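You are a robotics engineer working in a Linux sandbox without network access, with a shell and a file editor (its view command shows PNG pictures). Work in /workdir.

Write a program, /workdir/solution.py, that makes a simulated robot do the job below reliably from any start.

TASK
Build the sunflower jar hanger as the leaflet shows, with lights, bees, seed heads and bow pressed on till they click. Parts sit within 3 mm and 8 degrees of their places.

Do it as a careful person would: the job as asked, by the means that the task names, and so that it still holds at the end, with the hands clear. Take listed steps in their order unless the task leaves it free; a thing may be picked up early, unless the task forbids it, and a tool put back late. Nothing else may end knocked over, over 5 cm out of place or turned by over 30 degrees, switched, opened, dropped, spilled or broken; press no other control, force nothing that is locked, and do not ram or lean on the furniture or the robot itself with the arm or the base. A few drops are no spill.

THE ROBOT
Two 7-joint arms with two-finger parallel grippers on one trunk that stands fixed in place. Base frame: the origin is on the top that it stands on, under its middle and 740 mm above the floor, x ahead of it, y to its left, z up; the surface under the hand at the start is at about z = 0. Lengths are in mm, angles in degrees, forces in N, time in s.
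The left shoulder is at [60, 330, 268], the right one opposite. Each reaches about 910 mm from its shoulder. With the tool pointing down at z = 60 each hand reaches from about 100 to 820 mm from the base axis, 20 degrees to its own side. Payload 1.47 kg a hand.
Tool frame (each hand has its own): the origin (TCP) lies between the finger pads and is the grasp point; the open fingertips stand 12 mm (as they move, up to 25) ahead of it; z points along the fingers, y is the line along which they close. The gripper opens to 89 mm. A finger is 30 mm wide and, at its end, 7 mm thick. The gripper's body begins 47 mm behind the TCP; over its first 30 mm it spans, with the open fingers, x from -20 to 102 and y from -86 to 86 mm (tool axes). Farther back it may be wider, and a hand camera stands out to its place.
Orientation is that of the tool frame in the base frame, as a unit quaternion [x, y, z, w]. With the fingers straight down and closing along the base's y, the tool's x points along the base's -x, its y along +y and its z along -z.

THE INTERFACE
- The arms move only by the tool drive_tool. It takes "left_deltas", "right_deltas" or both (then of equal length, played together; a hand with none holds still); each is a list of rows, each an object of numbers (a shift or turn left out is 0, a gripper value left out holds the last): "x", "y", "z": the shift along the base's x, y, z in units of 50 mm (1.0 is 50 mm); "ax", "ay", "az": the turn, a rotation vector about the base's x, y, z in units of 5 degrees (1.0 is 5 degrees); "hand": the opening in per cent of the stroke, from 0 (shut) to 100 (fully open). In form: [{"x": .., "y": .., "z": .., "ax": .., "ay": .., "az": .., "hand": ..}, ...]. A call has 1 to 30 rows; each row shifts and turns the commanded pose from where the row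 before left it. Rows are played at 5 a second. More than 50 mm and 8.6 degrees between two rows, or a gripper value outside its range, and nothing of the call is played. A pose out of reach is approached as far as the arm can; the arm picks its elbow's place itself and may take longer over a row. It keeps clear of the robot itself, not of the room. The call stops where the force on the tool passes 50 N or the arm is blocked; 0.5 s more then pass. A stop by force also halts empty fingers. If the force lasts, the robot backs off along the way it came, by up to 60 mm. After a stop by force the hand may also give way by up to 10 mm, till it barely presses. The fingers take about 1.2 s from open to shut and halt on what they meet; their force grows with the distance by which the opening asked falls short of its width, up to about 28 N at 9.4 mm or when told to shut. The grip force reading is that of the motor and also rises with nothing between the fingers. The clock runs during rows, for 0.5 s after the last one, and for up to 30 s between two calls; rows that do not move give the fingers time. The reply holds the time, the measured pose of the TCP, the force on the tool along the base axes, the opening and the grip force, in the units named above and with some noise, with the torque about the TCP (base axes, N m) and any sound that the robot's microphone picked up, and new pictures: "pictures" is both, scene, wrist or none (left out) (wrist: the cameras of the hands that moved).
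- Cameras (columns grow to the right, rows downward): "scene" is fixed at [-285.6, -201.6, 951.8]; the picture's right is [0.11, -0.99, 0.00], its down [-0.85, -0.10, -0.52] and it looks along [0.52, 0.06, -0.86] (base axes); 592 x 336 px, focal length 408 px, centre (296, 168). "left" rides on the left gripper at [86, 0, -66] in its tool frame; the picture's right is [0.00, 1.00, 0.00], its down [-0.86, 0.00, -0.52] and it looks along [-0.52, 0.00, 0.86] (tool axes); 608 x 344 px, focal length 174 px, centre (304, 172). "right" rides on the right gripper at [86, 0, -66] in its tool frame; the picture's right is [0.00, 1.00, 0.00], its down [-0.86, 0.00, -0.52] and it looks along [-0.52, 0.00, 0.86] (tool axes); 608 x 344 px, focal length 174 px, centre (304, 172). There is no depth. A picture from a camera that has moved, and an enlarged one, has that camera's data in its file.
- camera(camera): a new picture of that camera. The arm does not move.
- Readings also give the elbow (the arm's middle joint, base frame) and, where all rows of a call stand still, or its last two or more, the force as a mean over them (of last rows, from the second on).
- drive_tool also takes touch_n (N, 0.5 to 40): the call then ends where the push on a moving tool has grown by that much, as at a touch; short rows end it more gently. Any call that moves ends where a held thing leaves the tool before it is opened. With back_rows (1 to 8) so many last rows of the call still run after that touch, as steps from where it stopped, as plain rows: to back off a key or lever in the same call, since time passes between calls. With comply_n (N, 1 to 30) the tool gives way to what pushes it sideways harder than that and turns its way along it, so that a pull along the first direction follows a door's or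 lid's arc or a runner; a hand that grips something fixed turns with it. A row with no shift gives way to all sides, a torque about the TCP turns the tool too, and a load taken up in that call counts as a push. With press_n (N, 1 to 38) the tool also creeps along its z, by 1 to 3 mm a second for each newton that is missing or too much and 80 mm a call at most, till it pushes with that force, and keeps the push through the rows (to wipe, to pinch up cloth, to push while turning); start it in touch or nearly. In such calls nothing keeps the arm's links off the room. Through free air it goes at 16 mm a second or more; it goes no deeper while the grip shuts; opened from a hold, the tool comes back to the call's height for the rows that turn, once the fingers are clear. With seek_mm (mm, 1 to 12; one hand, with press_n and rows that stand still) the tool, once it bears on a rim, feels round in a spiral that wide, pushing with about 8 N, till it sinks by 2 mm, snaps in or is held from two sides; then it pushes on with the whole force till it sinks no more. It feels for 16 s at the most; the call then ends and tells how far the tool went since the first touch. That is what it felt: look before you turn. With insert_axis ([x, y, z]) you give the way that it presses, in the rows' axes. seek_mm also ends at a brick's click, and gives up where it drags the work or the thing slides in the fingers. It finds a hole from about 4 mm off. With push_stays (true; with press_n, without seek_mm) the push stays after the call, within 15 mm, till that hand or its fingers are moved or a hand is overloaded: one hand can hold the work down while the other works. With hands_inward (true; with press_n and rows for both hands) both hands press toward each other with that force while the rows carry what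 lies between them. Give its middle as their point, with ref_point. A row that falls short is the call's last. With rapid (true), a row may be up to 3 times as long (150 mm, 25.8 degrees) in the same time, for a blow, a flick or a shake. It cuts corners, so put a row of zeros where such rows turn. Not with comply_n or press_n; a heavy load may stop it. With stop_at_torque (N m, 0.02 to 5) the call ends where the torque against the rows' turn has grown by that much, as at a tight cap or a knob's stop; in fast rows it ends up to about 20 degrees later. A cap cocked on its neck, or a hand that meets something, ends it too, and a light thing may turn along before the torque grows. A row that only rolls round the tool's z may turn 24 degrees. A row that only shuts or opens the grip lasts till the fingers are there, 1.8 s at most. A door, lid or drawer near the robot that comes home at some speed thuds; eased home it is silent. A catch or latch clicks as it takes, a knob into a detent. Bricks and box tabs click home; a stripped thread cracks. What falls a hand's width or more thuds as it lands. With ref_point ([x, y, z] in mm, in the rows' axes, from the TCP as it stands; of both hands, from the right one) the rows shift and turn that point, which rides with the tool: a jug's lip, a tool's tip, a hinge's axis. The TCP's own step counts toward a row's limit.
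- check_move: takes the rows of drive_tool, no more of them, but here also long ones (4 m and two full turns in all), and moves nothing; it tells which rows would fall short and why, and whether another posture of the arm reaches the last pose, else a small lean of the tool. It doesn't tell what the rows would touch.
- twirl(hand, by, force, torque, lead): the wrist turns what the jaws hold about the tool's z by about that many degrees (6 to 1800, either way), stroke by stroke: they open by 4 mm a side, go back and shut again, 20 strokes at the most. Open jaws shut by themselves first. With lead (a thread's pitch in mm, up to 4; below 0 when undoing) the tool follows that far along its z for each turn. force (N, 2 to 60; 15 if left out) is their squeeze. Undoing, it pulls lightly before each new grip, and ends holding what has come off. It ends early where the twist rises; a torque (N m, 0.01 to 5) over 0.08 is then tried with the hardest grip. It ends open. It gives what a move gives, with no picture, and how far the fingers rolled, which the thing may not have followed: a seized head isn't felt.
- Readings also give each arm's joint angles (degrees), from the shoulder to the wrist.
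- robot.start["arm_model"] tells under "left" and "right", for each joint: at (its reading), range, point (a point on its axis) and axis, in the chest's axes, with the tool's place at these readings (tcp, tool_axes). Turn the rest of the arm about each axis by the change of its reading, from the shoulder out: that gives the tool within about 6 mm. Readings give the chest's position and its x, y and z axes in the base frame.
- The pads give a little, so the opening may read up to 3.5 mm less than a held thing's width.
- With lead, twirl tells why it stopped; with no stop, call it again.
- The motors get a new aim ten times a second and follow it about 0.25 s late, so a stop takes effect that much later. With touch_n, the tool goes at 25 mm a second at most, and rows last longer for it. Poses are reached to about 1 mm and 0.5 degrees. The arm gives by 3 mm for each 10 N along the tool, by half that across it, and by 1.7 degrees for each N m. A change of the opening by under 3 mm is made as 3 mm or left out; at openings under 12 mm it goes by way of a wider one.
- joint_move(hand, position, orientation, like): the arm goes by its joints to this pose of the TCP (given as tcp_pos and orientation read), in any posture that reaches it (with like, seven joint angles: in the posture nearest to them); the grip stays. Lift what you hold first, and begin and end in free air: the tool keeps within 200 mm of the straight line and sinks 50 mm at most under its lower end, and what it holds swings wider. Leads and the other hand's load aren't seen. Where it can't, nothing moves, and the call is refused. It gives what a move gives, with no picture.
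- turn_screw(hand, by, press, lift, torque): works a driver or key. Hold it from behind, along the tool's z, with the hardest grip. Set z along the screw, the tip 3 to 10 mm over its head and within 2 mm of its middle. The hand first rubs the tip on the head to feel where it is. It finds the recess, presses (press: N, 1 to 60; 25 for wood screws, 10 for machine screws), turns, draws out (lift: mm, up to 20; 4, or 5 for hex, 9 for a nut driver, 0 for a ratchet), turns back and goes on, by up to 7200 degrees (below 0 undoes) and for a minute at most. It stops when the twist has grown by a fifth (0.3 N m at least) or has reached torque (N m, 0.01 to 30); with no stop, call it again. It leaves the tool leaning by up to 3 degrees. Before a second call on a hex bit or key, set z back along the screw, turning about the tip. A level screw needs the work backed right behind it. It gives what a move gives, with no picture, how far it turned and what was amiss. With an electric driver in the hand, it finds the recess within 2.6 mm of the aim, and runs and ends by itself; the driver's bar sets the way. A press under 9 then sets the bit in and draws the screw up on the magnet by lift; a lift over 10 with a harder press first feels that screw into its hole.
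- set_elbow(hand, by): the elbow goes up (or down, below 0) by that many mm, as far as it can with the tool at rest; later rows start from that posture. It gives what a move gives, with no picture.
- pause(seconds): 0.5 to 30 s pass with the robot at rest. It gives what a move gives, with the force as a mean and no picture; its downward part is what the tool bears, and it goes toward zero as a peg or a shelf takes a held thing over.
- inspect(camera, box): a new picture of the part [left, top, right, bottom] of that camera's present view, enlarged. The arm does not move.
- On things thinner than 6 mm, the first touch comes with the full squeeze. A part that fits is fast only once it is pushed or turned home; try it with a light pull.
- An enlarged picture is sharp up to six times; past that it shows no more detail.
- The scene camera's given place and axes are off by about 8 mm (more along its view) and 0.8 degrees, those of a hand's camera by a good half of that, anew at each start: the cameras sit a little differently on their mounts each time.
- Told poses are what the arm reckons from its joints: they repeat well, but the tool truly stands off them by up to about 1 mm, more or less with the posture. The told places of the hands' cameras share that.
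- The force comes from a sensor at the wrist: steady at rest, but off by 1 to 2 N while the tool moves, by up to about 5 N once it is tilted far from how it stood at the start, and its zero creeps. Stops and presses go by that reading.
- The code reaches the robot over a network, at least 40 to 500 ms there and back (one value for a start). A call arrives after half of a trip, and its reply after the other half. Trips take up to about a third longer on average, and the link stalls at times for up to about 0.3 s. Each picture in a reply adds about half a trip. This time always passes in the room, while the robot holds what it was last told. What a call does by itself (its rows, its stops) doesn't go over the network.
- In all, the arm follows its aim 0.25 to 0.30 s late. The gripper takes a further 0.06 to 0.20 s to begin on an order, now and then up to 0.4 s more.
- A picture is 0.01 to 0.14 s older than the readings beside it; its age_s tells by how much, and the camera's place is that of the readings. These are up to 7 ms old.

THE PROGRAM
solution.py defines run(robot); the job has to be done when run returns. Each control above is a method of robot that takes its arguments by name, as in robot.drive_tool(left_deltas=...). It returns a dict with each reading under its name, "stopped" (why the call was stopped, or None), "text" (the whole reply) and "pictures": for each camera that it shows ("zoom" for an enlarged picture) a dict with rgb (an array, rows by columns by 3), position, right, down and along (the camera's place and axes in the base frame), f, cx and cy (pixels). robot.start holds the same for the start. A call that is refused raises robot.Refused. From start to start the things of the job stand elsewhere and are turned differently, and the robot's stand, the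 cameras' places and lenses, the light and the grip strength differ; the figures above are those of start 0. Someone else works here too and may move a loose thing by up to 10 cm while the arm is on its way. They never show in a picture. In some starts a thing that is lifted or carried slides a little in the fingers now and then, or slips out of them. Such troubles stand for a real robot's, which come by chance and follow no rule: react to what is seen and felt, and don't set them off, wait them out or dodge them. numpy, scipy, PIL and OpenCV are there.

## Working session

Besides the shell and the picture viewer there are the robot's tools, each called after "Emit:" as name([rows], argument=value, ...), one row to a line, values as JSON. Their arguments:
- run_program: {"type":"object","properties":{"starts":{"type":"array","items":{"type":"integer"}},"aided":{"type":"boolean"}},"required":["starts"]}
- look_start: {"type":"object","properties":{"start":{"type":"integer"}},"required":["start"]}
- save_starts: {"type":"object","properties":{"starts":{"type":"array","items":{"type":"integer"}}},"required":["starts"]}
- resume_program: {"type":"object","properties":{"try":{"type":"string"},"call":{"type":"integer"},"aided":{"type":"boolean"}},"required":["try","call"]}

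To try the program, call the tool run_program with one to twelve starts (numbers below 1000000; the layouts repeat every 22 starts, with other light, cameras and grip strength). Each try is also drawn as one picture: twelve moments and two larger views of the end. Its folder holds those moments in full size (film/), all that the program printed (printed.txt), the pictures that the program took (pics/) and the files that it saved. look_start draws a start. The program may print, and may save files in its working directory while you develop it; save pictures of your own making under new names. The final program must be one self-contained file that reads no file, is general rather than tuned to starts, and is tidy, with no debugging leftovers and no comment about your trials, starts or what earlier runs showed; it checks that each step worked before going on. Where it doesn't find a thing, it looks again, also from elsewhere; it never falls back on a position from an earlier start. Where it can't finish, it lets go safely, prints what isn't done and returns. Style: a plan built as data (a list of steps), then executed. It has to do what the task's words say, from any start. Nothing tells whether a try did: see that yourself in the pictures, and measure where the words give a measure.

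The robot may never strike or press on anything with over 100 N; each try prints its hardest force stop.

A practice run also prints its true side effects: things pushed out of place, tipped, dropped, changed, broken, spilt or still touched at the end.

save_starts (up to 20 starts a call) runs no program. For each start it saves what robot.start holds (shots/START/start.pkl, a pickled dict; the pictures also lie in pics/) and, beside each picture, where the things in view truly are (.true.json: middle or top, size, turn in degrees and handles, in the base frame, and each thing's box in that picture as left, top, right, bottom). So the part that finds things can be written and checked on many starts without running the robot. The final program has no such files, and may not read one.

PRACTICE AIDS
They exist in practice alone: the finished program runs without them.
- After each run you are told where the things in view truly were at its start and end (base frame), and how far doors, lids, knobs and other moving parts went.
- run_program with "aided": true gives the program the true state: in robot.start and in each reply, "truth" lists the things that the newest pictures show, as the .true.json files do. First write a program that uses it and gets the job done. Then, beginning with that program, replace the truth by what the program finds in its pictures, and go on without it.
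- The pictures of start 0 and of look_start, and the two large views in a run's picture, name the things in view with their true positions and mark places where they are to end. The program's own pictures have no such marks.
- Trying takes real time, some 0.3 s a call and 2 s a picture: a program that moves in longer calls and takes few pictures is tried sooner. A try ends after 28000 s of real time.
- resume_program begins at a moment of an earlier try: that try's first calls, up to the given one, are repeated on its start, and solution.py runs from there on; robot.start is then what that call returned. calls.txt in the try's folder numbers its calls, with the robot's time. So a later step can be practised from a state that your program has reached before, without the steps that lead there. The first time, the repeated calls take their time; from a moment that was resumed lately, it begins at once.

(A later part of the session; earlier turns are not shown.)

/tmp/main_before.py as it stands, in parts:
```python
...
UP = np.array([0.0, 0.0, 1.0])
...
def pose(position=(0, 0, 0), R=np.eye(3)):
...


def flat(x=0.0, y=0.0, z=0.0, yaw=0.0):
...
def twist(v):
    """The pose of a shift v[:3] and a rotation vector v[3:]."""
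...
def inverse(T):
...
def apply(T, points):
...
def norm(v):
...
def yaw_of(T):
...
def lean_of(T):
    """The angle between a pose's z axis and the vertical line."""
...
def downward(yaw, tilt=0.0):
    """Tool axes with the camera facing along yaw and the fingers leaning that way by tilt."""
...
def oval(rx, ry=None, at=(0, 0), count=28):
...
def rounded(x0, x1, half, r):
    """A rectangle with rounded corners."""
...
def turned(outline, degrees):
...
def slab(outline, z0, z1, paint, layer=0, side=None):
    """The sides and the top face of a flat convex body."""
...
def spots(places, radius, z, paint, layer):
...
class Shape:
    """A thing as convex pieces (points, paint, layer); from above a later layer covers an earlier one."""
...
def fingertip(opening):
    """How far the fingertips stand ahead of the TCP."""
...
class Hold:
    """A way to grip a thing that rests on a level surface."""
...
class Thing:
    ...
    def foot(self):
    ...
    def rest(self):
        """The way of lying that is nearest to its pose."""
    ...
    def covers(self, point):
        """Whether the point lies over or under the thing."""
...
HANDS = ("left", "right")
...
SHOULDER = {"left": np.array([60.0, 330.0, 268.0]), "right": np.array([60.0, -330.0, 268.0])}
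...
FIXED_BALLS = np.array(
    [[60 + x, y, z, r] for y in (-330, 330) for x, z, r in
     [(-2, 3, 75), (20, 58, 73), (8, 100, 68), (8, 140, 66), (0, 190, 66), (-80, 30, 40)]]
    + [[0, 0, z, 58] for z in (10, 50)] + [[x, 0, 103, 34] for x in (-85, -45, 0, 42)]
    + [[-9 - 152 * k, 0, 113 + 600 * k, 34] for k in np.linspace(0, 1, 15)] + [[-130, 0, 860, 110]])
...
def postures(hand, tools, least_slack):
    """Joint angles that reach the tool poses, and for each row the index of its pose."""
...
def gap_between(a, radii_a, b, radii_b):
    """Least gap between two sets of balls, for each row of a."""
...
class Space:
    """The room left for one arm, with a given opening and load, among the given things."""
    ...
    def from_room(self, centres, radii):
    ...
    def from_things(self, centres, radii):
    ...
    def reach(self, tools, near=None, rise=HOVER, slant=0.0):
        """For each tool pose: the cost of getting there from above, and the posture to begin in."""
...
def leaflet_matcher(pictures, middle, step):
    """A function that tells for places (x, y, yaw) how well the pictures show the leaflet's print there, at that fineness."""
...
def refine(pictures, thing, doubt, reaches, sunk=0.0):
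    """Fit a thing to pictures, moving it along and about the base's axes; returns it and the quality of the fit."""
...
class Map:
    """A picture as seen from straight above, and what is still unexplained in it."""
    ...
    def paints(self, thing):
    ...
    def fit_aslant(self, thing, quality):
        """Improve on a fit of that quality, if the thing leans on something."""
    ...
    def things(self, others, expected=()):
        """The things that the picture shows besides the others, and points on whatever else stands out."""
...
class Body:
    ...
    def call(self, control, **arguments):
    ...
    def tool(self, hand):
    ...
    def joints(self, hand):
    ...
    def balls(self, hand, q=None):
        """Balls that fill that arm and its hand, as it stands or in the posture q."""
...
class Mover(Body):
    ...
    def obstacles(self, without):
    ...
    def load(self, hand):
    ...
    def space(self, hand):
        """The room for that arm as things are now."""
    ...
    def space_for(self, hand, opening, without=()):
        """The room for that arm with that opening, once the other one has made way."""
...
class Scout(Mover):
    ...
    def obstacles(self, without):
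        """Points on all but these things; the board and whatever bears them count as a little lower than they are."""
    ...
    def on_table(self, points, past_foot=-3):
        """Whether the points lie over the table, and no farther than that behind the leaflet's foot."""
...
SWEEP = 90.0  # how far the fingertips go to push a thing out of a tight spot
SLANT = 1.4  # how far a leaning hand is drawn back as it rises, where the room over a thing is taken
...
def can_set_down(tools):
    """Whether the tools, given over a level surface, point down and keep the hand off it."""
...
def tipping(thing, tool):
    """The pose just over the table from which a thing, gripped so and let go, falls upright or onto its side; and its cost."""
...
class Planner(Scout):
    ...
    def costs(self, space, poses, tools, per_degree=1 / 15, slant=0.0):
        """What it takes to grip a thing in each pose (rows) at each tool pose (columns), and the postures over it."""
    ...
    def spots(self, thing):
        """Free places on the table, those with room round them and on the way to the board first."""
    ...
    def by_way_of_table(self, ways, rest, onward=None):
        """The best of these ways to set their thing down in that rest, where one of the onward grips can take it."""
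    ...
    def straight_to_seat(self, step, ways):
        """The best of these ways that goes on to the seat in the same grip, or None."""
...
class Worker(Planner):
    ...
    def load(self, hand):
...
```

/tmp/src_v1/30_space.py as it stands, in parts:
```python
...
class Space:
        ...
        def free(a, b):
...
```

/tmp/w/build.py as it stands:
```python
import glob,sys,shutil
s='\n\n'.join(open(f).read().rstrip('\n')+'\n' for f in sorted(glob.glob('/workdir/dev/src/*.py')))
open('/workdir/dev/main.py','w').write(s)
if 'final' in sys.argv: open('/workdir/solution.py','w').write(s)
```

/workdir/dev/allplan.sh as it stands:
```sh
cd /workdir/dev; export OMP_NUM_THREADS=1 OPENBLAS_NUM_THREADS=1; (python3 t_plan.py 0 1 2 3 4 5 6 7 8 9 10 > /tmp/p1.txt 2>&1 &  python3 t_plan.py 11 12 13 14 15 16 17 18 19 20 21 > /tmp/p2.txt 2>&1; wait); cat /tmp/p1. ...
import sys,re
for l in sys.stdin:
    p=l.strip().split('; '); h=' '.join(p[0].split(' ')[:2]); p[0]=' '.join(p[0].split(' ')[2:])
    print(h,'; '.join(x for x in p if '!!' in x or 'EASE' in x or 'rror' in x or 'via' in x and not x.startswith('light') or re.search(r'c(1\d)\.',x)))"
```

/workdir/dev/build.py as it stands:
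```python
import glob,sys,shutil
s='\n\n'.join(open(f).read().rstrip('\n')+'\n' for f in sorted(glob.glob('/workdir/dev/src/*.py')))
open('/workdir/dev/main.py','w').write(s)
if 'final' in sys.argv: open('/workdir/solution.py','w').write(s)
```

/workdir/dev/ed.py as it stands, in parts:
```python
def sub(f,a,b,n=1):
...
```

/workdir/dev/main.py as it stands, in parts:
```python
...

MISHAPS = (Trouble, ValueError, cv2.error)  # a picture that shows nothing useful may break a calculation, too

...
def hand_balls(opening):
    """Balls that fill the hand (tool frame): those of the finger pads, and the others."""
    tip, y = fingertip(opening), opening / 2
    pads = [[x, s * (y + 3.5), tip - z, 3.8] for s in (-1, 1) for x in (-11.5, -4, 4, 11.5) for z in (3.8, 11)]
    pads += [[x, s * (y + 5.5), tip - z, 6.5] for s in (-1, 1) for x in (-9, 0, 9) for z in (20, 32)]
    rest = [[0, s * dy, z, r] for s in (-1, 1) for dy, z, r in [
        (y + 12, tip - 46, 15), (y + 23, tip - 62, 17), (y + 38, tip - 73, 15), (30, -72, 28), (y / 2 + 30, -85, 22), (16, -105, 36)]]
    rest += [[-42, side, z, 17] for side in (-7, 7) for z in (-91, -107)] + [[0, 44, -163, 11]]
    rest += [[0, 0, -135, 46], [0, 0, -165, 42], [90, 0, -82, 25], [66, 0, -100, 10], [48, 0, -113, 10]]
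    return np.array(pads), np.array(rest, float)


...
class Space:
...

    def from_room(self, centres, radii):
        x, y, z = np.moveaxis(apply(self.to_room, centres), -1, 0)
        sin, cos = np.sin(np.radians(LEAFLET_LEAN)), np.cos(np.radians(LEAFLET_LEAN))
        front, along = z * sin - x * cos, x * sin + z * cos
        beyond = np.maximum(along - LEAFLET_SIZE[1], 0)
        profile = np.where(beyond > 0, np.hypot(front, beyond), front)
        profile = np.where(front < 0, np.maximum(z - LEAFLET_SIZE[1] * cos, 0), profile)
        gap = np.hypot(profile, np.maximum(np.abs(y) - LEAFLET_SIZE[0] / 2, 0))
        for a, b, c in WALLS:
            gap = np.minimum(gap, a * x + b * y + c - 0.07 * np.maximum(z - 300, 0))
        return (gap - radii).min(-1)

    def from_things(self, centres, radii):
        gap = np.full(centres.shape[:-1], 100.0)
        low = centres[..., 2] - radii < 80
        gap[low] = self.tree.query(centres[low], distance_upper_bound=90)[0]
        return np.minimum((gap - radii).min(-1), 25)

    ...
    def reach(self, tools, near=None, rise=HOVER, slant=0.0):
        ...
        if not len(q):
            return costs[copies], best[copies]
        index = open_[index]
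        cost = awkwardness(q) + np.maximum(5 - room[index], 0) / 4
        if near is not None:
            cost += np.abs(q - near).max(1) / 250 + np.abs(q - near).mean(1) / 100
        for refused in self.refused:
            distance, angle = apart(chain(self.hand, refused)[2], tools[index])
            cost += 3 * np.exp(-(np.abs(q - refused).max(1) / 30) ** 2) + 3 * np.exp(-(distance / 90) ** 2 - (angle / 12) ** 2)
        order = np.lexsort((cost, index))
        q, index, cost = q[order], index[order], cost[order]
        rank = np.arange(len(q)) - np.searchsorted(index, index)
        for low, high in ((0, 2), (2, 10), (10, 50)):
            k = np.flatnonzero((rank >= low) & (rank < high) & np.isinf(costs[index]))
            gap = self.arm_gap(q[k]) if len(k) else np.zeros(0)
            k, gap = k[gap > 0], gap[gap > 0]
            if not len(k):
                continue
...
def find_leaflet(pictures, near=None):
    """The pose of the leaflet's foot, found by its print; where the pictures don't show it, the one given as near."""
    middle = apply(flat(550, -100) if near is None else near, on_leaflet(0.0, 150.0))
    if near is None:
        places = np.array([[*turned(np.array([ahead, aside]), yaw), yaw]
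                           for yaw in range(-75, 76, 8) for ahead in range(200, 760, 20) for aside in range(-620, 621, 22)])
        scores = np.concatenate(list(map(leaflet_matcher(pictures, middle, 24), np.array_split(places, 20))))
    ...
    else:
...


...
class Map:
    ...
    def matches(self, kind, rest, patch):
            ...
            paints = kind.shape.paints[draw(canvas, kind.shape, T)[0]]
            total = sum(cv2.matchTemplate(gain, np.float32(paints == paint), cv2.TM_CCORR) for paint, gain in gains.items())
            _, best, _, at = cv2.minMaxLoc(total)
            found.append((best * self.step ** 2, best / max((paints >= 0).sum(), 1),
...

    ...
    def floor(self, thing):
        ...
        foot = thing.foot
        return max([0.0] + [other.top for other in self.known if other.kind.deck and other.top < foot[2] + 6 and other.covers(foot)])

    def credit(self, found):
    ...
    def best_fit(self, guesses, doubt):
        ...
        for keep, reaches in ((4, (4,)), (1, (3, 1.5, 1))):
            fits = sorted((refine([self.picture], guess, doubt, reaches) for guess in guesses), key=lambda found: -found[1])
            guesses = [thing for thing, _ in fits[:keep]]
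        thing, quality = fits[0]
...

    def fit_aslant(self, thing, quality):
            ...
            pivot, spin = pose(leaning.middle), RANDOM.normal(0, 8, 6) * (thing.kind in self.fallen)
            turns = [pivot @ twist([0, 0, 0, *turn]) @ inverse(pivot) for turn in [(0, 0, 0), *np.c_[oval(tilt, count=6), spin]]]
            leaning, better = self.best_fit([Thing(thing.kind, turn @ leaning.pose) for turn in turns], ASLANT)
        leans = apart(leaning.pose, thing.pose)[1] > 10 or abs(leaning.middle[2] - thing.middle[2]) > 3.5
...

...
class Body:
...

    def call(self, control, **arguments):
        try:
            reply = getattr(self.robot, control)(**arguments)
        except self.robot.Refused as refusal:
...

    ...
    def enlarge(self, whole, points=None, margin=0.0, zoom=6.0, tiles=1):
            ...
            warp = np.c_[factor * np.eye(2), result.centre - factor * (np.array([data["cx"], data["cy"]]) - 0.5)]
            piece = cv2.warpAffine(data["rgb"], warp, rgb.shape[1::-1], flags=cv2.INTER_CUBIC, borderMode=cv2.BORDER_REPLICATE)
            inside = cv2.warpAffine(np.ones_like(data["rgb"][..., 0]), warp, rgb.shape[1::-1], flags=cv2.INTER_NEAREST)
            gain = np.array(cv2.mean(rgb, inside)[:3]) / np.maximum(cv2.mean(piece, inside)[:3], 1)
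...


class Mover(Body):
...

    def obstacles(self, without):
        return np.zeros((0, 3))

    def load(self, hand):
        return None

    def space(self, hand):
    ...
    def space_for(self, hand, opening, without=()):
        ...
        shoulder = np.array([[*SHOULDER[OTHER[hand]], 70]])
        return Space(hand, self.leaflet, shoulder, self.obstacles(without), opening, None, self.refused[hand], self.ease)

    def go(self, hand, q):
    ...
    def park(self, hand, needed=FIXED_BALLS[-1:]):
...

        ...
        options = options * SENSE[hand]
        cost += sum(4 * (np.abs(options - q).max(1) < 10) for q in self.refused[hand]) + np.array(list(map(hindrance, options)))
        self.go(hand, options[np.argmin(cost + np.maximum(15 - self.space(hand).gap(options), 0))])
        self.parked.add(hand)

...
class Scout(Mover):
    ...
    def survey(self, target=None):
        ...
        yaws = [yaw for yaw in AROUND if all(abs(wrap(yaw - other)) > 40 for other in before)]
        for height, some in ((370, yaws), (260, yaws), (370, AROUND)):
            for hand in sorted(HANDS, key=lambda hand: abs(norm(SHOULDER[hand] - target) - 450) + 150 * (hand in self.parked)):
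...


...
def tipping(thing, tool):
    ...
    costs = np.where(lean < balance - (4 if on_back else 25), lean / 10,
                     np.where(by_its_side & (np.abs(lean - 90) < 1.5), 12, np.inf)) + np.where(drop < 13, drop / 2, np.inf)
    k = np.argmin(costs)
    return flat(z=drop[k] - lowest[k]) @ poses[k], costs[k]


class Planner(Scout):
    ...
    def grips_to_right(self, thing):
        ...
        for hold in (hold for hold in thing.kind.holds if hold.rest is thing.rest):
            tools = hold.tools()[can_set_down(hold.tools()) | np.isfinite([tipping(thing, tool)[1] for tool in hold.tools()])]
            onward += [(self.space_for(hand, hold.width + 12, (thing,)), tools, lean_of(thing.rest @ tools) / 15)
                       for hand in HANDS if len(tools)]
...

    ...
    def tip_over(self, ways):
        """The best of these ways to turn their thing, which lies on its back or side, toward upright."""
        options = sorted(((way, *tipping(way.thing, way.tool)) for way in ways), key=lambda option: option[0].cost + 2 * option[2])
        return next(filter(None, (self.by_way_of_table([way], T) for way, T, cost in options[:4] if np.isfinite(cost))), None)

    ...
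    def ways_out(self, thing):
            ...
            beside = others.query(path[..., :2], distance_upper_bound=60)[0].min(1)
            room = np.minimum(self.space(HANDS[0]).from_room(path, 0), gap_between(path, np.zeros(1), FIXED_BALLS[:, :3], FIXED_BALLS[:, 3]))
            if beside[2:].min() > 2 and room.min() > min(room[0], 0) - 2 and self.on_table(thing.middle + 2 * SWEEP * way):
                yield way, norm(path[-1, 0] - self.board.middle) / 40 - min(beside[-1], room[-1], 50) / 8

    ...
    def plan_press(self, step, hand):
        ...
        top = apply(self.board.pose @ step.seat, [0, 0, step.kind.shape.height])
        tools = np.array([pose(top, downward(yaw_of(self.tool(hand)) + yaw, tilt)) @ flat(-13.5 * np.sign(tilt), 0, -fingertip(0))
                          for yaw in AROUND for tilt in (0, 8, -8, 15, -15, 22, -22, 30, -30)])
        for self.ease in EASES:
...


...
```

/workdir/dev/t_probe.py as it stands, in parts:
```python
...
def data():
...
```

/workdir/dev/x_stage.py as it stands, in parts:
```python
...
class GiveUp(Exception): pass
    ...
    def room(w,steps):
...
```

```bash
cd /workdir/dev; cat > /tmp/wrap.py <<'E'
import glob,re
R={
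('10',74):'''        floor = [-np.inf, -np.inf, z]
        return Shape([(np.maximum(points, floor), paint, layer) for points, paint, layer in self.pieces])''',
('10',179):'''    sockets = [(0, y) for y in range(-72, 73, 36)]
    return Shape(slab(rounded(-20, 20, 90, 3), 0, 16, "wood") + spots(sockets, 6.5, 16, "hole", 2))''',
('10',190):'''CRAMPED_GRIPS = [*((tilt, 0, 0) for tilt in (7, -7, 20, -21, 35, -35, 44, -52)),
                 (0, 0, 3), (0, 0, 5.5), (14, 0, 2), (-14, 0, 2),''',
('10',191):'''                 *((tilt, aside, 0) for tilt in (0, 8, -8) for aside in (0.6, -0.6, 1, -1)),
                 (-58, 1, 0), (-58, 1, 1.7)]''',
('10',264):'''        band = max(at[2] - 11, 1.8), at[2] + 4
        holds += [Hold(width, (yaw, yaw + 180), band, at[:2], tilts, rest) for width, yaw in across]''',
('20',33):'''        (y + 12, tip - 46, 15), (y + 23, tip - 62, 17), (y + 38, tip - 73, 15),
        (30, -72, 28), (y / 2 + 30, -85, 22), (16, -105, 36)]]''',
('30',75):'''            gap_between(apply(tools, self.rest[-5:, :3]), self.rest[-5:, 3], links[:, 6:14], radii[6:14]) - 4,
        ], 0) + 10 * self.ease''',
('30',89):'''        keys = np.round(tools, 1).reshape(-1, 16) + 0.0
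        _, first, copies = np.unique(keys, return_index=True, return_inverse=True, axis=0)''',
('30',106):'''            cost += 3 * np.exp(-(np.abs(q - refused).max(1) / 30) ** 2)
            cost += 3 * np.exp(-(distance / 90) ** 2 - (angle / 12) ** 2)''',
('30',191):'''            total = so_far + length[here, k]
            heapq.heappush(queue, (total + length[k, 1] * (k != 1), total, way + [k]))''',
('40',149):'''    """A function that tells how well the pictures show the leaflet's print at places (x, y, yaw), at that fineness."""''',
('40',151):'''        pairs = (a[:, 1:], a[:, :-1]), (a[..., 1:], a[..., :-1])
        return np.hstack([combine(*pair).reshape(len(a), -1) for pair in pairs])''',
('40',176):'''        places = np.array([[*turned(np.array([ahead, aside]), yaw), yaw] for yaw in range(-75, 76, 8)''',
('40',177):'''                           for ahead in range(200, 760, 20) for aside in range(-620, 621, 22)])''',
('40',183):'''        score, spread = leaflet_matcher(pictures, middle, step), step * np.diag([0.7, 0.7, 0.2, 0])[:, :3]''',
('40',185):'''                             options=dict(initial_simplex=guess + spread, xatol=0.2, fatol=1e-3))''',
('45',41):'''    differs = (shape.paints[outer] != shape.paints[piece]) | (shape.layers[outer] != shape.layers[piece])
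    keep = (inner == piece) & differs''',
('45',99):'''        on_edge = np.abs(places - (J @ dx)[:, None]) < 0.25 + pixel
        found = np.average((worths * on_edge).max(1), weights=np.hstack(bold))''',
('50',94):'''        blank = np.zeros((2 * half + 1,) * 2, np.uint8)
        canvas = replace(self.top, centre=self.top.centre - pixel + half, hidden=blank)''',
('50',103):'''            total = sum(cv2.matchTemplate(gain, np.float32(paints == paint), cv2.TM_CCORR)
                        for paint, gain in gains.items())''',
('50',124):'''        return max([0.0] + [other.top for other in self.known
                            if other.kind.deck and other.top < foot[2] + 6 and other.covers(foot)])''',
('50',137):'''            fits = sorted((refine([self.picture], guess, doubt, reaches) for guess in guesses),
                          key=lambda found: -found[1])''',
('50',151):'''            turns = [pivot @ twist([0, 0, 0, *turn]) @ inverse(pivot)
                     for turn in [(0, 0, 0), *np.c_[oval(tilt, count=6), spin]]]''',
('50',176):'''            best = sorted(fits, key=lambda found: -found[1])[:3]
            fits = [self.fit_aslant(thing, quality) for thing, quality in best if quality > 0.25]''',
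('60',24):'''        R = Rotation.from_quat(self.reading[hand + "_orientation"]).as_matrix()
        return pose(self.reading[hand + "_tcp_pos"], R)''',
('60',70):'''        """Wrap a whole picture: apply the camera's calibration, and mark the robot unless behind the subject."""''',
('60',114):'''        centre = (whole.centre - corner + 0.5) * k - 0.5
        result = replace(whole, rgb=rgb.copy(), hidden=hidden, f=whole.f * k, centre=centre)''',
('60',122):'''            piece = cv2.warpAffine(data["rgb"], warp, rgb.shape[1::-1],
                                   flags=cv2.INTER_CUBIC, borderMode=cv2.BORDER_REPLICATE)''',
('70',23):'''        return Space(hand, self.leaflet, shoulder, self.obstacles(without), opening,
                     refused=self.refused[hand], ease=self.ease)''',
('70',80):'''        cost += sum(4 * (np.abs(options - q).max(1) < 10) for q in self.refused[hand])
        cost += np.array(list(map(hindrance, options)))''',
('75',125):'''        low, high = area[:, :2].min(0) - radius / 12, area[:, :2].max(0) + radius / 12
        top = Map(picture, low, high, 1.0, of_interest, self.fallen)''',
('75',128):'''        expected = [thing for thing in self.things if thing not in kept]
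        found, unknown = top.things([self.board, *self.fitted, *kept], expected)''',
('75',131):'''        self.fallen.update({thing.kind: thing.middle for thing in expected if thing.kind in self.fallen''',
('75',159):'''            around = np.exp(-(norm(self.cells[:, None] - self.cells) / 170) ** 2) @ want
            target = self.cells[np.argmax(around * want ** 0.3)]''',
('75',164):'''            for hand in hands:''',
('80',46):'''    """Poses of the shut fingertips behind the thing, to push it along that way; and how poor each push is."""''',
('80',57):'''        across = (thing.middle - balls[balls[:, 2] < bottom + 8].mean(0)) @ side
        places = offsets + back * way + across * side - bottom * UP''',
('80',66):'''    """The pose from which a thing, gripped so and let go, tips upright or onto its side; and its cost."""''',
('80',77):'''                     np.where(by_its_side & (np.abs(lean - 90) < 1.5), 12, np.inf))
    costs += np.where(drop < 13, drop / 2, np.inf)''',
('80',117):'''        unsure = self.cells[~self.seen | (self.doubt == 0) | (self.doubt > 1)]
        taken = np.vstack([self.obstacles((thing,))[::4], unsure])''',
('80',119):'''        way = norm(self.cells - thing.middle) + norm(self.cells - self.board.middle)
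        cost = way / 300 + np.maximum(70 - room, 0) / 15''',
('80',140):'''            tools = hold.tools()
            tools = tools[can_set_down(tools) | np.isfinite([tipping(thing, tool)[1] for tool in tools])]''',
('80',175):'''        options = sorted(((way, *tipping(way.thing, way.tool)) for way in ways),
                         key=lambda option: option[0].cost + 2 * option[2])''',
('80',176):'''        found = (self.by_way_of_table([way], T) for way, T, cost in options[:4] if np.isfinite(cost))
        return next(filter(None, found), None)''',
('80',188):'''        """Transfers that bring a part for that step nearer to its seat, the best sort first; None for no transfer."""''',
('80',197):'''        direct = filter(None, (self.straight_to_seat(step, ways) for ways in free))
        yield min(direct, key=lambda way: way.cost, default=None)''',
('80',222):'''            room = np.minimum(self.space(HANDS[0]).from_room(path, 0),
                              gap_between(path, np.zeros(1), FIXED_BALLS[:, :3], FIXED_BALLS[:, 3]))''',
('80',223):'''            free = beside[2:].min() > 2 and room.min() > min(room[0], 0) - 2
            if free and self.on_table(thing.middle + 2 * SWEEP * way):''',
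('80',236):'''                    costs, postures = self.space_for(hand, 0).reach(tools[free], self.joints(hand), slant=SLANT)
                    costs += lean_of(tools[free]) / 15''',
('80',238):'''                    k = np.argmin(costs)
                    options.append((costs[k], hand, tools[free[k]], postures[k], SWEEP * way))''',
('80',263):'''        tools = np.array([pose(top, downward(yaw_of(self.tool(hand)) + yaw, tilt))
                          @ flat(-13.5 * np.sign(tilt), 0, -fingertip(0))''',
('90',89):'''            if all(thing.kind is not expected.kind or norm(thing.middle - expected.middle) > 40
                   for thing in self.things):''',
('90',102):'''        grasp, closing = self.held.tool[:3, 3], self.held.tool[:3, 1]
        grasp -= closing * ((grasp - transfer.tool[:3, 3]) @ closing)  # the fingers have centred the thing''',
('90',140):'''            fits = [refine([picture], start, [4, 4, 4, 6, 6, 4], (5, 3, 1.5, 0.7)) for start in slid]''',
('90',141):'''            thing, quality = max([(thing, quality + 0.1), *fits], key=lambda found: found[1])''',
('90',235):'''        """Push the part home with the shut fingertips, harder and harder till it clicks; returns the hand used."""''',
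}
for f in sorted(glob.glob('/workdir/dev/src/*.py')):
    L=open(f).read().split('\n'); p=f.split('/')[-1][:2]
    for (q,n),t in R.items():
        if q==p: L[n-1]=t
    open(f,'w').write('\n'.join(L))
E
rm -rf /tmp/src_bak2; cp -r src /tmp/src_bak2; python3 /tmp/wrap.py; python3 - <<'E'
from ed import *
sub('75',"        for height, some in ((370, yaws)","        hands = sorted(HANDS, key=lambda hand: abs(norm(SHOULDER[hand] - target) - 450) + 150 * (hand in self.parked))\n        for height, some in ((370, yaws)")
sub('30','''    def from_room(self, centres, radii):
''','''    def from_room(self, centres, radii):
        """Least gap between each row of balls and the leaflet or the walls."""
''')
sub('30','''    def from_things(self, centres, radii):
''','''    def from_things(self, centres, radii):
        """Least gap between each row of balls and the things on the table."""
''')
sub('60','''    def call(self, control, **arguments):
''','''    def call(self, control, **arguments):
        """Use one of the robot's controls, and note its readings, any click and any slip."""
''')
sub('70','''    def obstacles(self, without):
''','''    def obstacles(self, without):
        """Points on all but these things."""
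''')
sub('70','''    def load(self, hand):
''','''    def load(self, hand):
        """Balls that fill what the hand holds (tool frame), or None."""
''')
E
python3 build.py; awk 'length>120{print substr(FILENAME,5,2)":"FNR":"$0}' src/*.py; diff -r /tmp/src_bak2 src | grep -v '^[<-]' | grep -c .; for x in "40 174 190" "75 124 137" "80 74 82" "90 133 150"; do set -- $x; sed -n "$2,$3p" src/$1*; echo ...; done; grep -n -A16 "def plan_sweep" src/80*
```

```text
172
    """The pose of the leaflet's foot, found by its print; where the pictures don't show it, the one given as near."""
    middle = apply(flat(550, -100) if near is None else near, on_leaflet(0.0, 150.0))
    if near is None:
        places = np.array([[*turned(np.array([ahead, aside]), yaw), yaw] for yaw in range(-75, 76, 8)
                           for ahead in range(200, 760, 20) for aside in range(-620, 621, 22)])
        scores = np.concatenate(list(map(leaflet_matcher(pictures, middle, 24), np.array_split(places, 20))))
        guesses = places[np.argsort(-scores)[:12]]
    else:
        guesses = np.array([[*near[:2, 3], yaw_of(near)]])
    for step in (16, 8):
        score, spread = leaflet_matcher(pictures, middle, step), step * np.diag([0.7, 0.7, 0.2, 0])[:, :3]
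        best = min((minimize(lambda x: -score([x])[0], guess, method="Nelder-Mead",
                             options=dict(initial_simplex=guess + spread, xatol=0.2, fatol=1e-3))
                    for guess in guesses), key=lambda found: found.fun)
        guesses = [best.x]
    return flat(best.x[0], best.x[1], 0, best.x[2]) if best.fun < -0.2 else near
...
        picture = self.enlarge(whole, area, radius / 12, 4, tiles)
        low, high = area[:, :2].min(0) - radius / 12, area[:, :2].max(0) + radius / 12
        top = Map(picture, low, high, 1.0, of_interest, self.fallen)
        top.ignore(sheet[:4])
        kept = [thing for thing in self.things if top.sees(thing.cloud).mean() < 0.7]
        expected = [thing for thing in self.things if thing not in kept]
        found, unknown = top.things([self.board, *self.fitted, *kept], expected)
        whole.hide_balls(FIXED_BALLS + [0, 0, 0, 12])
        unknown = unknown[whole.shows(whole.project(unknown))]
        self.fallen.update({thing.kind: thing.middle for thing in expected if thing.kind in self.fallen
                            and all(norm(thing.middle - other.middle) > 30 for other in found)})
        self.things = kept + [thing for thing in found if all(
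            other.kind is not thing.kind or norm(other.middle - thing.middle) > 10 for other in self.fitted)]
        self.clutter = np.vstack([self.clutter[~top.sees(self.clutter)], unknown])
...
    drop = np.maximum(lowest - np.minimum(pads - 2.5, rest - 8), 2)
    lean = np.degrees(np.arccos(np.clip(poses[:, 2, 2], -1, 1)))
    balance = np.degrees(np.arctan2((shape.points @ np.cross(tool[:3, 1], UP)).max(), shape.height / 2))
    costs = np.where(lean < balance - (4 if on_back else 25), lean / 10,
                     np.where(by_its_side & (np.abs(lean - 90) < 1.5), 12, np.inf))
    costs += np.where(drop < 13, drop / 2, np.inf)
    k = np.argmin(costs)
    return flat(z=drop[k] - lowest[k]) @ poses[k], costs[k]

...

    def sight_held(self, whole):
        """Measure how the part sits in the fingers; returns it."""
        held, tool, guess = self.held, self.tool(self.held.hand), self.in_hand()
        picture = replace(self.enlarge(whole, guess.points, 10), gloom=0.3)
        thing, quality = refine([picture], guess, [2, 2, 1, 2, 2, 2], (3, 1.5, 0.7))
        if quality < GOOD + 0.1:
            slid = [Thing(guess.kind, tool @ twist([x, 0, z, 0, pitch, 0]) @ inverse(held.tool))
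                    for x, z in ((0, 0), (-6, 0), (6, 0), (0, 5)) for pitch in (0, -12, 12)]
            fits = [refine([picture], start, [4, 4, 4, 6, 6, 4], (5, 3, 1.5, 0.7)) for start in slid]
            thing, quality = max([(thing, quality + 0.1), *fits], key=lambda found: found[1])
        if quality < FAIR:
            raise Trouble(f"the {guess.kind.name} can't be made out in the fingers")
        if thing.kind in self.fallen:
            thing = right_way_up(picture, thing)
        held.tool = inverse(thing.pose) @ tool
        return thing

...
236:    def plan_sweep(self, thing):
237-        """How to push a thing out of a tight spot: hand, pose, posture over it and shift; or None."""
238-        self.ease, options = EASES[-1], []
239-        for way, tightness in self.ways_out(thing):
240-            tools, poor = sweeps(thing, way)
241-            for hand in HANDS:
242-                through = self.space_for(hand, 0, (thing,))
243-                room = np.min([through.hand_gap(pose(far * way) @ tools) for far in np.linspace(0, SWEEP, 7)], 0)
244-                free = np.flatnonzero(room > 0)
245-                if len(free):
246-                    costs, postures = self.space_for(hand, 0).reach(tools[free], self.joints(hand), slant=SLANT)
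247-                    costs += lean_of(tools[free]) / 15
248-                    costs += poor[free] + 0.8 * np.maximum(6 - room[free], 0) + tightness + RANDOM.random(len(free))
249-                    k = np.argmin(costs)
250-                    options.append((costs[k], hand, tools[free[k]], postures[k], SWEEP * way))
251-        best = min(options, key=lambda option: option[0], default=[np.inf])
252-        return best[1:] if np.isfinite(best[0]) else None
```

```bash
cd /workdir/dev; python3 - <<'E'
from ed import *
sub('00',"MISHAPS = (Trouble, ValueError, cv2.error)  # a picture that shows nothing useful may break a calculation, too","# A picture that shows nothing useful may break a calculation, too.\nMISHAPS = (Trouble, ValueError, IndexError, cv2.error)")
E
python3 build.py; bash allplan.sh 2>&1 | cut -c1-110 | awk '{$2="";print}' | grep -c .; grep -h -o '!![^;]*\|[A-Za-z]*Error.*' /tmp/p1.txt /tmp/p2.txt; python3 t_sweep.py 2>&1 | grep -v gaps | cut -c1-150 | sed 's/\.0//g'; head -20 t_stock.py
```

```text
22
!!light 5 NONE ([]) 0s
035_start6 [622.4, 34.9, 7.4] axis [0, -0, 1] grips [0, 0]
    ('left', [654.7, 54.1, 24.8], 'z', [0.42, -0.64, -0.64], 'x', [-0.91, -0.3, -0.3], [-90, 0, 0]) ease 1.3 14.2s
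035_start20 [58.9, -20.9, 13.5] axis [-0.32, 0.68, -0.66] grips [0, 0]
    ('right', [77.1, 17.2, 26.9], 'z', [-0.71, -0, -0.71], 'x', [0, 1, -0], [-0, -90, 0]) ease 1.3 19.3s
035_start18 [147.5, 363, 9.5] axis [-0.84, 0.55, -02] grips [0, 0]
    ('left', [160.7, 329, 29], 'z', [-0.64, -0.42, -0.64], 'x', [-0.3, 0.91, -0.3], [0, 90, 0]) ease 1.3 12.7s
040_start11 [140.5, -345.9, 6.5] axis [-0.79, 0.62, 02] grips [0, 0]
    ('right', [143.4, -392.3, 22.9], 'z', [-0.22, 0.8, -0.56], 'x', [0.96, 09, -0.26], [23.3, 86.9, 0]) ease 1.3 17s
040_start13 [122.6, -299.1, 6.5] axis [0.56, -0.83, 02] grips [0, 0]
    ('right', [118.2, -246.9, 22.9], 'z', [-0.41, -0.72, -0.56], 'x', [-0.74, 0.62, -0.26], [45, -77.9, 0]) ease 1.3 18.6s
from dbg import *
def remap(f):
    d=undump(f); p=unpack(d['pics'][0]); m,r=d['middle'],d['radius']
    w=restore(sorted(glob.glob(os.path.dirname(f)+'/*_state.pkl'))[0]); slant=1.25 if r>200 else 2
    def oi(points):
        rays=points-p.camera[:3,3]; return w.on_table(points)&(norm(rays[...,:2])<-slant*rays[...,2])&(norm(points[...,:2]-m[:2])<r)
    area=level(np.mgrid[-r:r:25j,-r:r:25j].reshape(2,-1).T+m[:2],6); area=area[oi(area)&p.shows(p.project(area))]
    return d,Map(p,area[:,:2].min(0)-r/12,area[:,:2].max(0)+r/12,1.0,oi)
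def ds(t): return f'{t.kind.name}{r1(t.middle,0)}'+('' if t.lies_level else ' ASLANT %.0f'%np.degrees(np.arccos(t.rest[2,:3]@t.pose[2,:3])))
if __name__=='__main__':
  ims=[]; T=0;N=0
  for f in sorted(sum((glob.glob(f'/workdir/runs/{a}/st/*_stock.pkl') for a in sys.argv[2:]),[])):
    d,top=remap(f); t0=time.time(); found,unk=top.things(d['others']); T+=time.time()-t0; N+=1
    new=[t for t in found if not any(o.kind.name==t.kind.name and norm(o.middle-t.middle)<4 for o in d['found'])]; gone=[t for t in d['found'] if not any(o.kind.name==t.kind.name and norm(o.middle-t.middle)<4 for o in found)]
    if new or gone:
        print(f[14:-10],int(d['radius']),'new',[ds(t) for t in new],'gone',[ds(t) for t in gone],flush=True)
        for t in new:
            im=overlay(top.picture,[t],2,14); im=cv2.resize(im,None,fx=230/max(im.shape),fy=230/max(im.shape)); cv2.putText(im,f[23:-10].replace('/st','')+t.kind.name[:10],(2,12),0,0.45,(0,0,255),1); ims.append(im)
  print(N,'%.0fs'%T)
  if ims: cv2.imwrite(f'/workdir/v/{sys.argv[1]}.png',mont(ims[:48],8))
```

```bash
cd /workdir; python3 dev/build.py final; cp solution.py dev/final_v2.py; wc -l solution.py; grep -n "open(\|pickle\|truth\|import" solution.py
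```

```text
2443 solution.py
5:import heapq
6:from contextlib import suppress
7:from dataclasses import dataclass, field, replace
8:from functools import cache, cached_property
10:import cv2
11:import numpy as np
12:from scipy.optimize import minimize
13:from scipy.spatial import ConvexHull, cKDTree
14:from scipy.spatial.transform import Rotation
```

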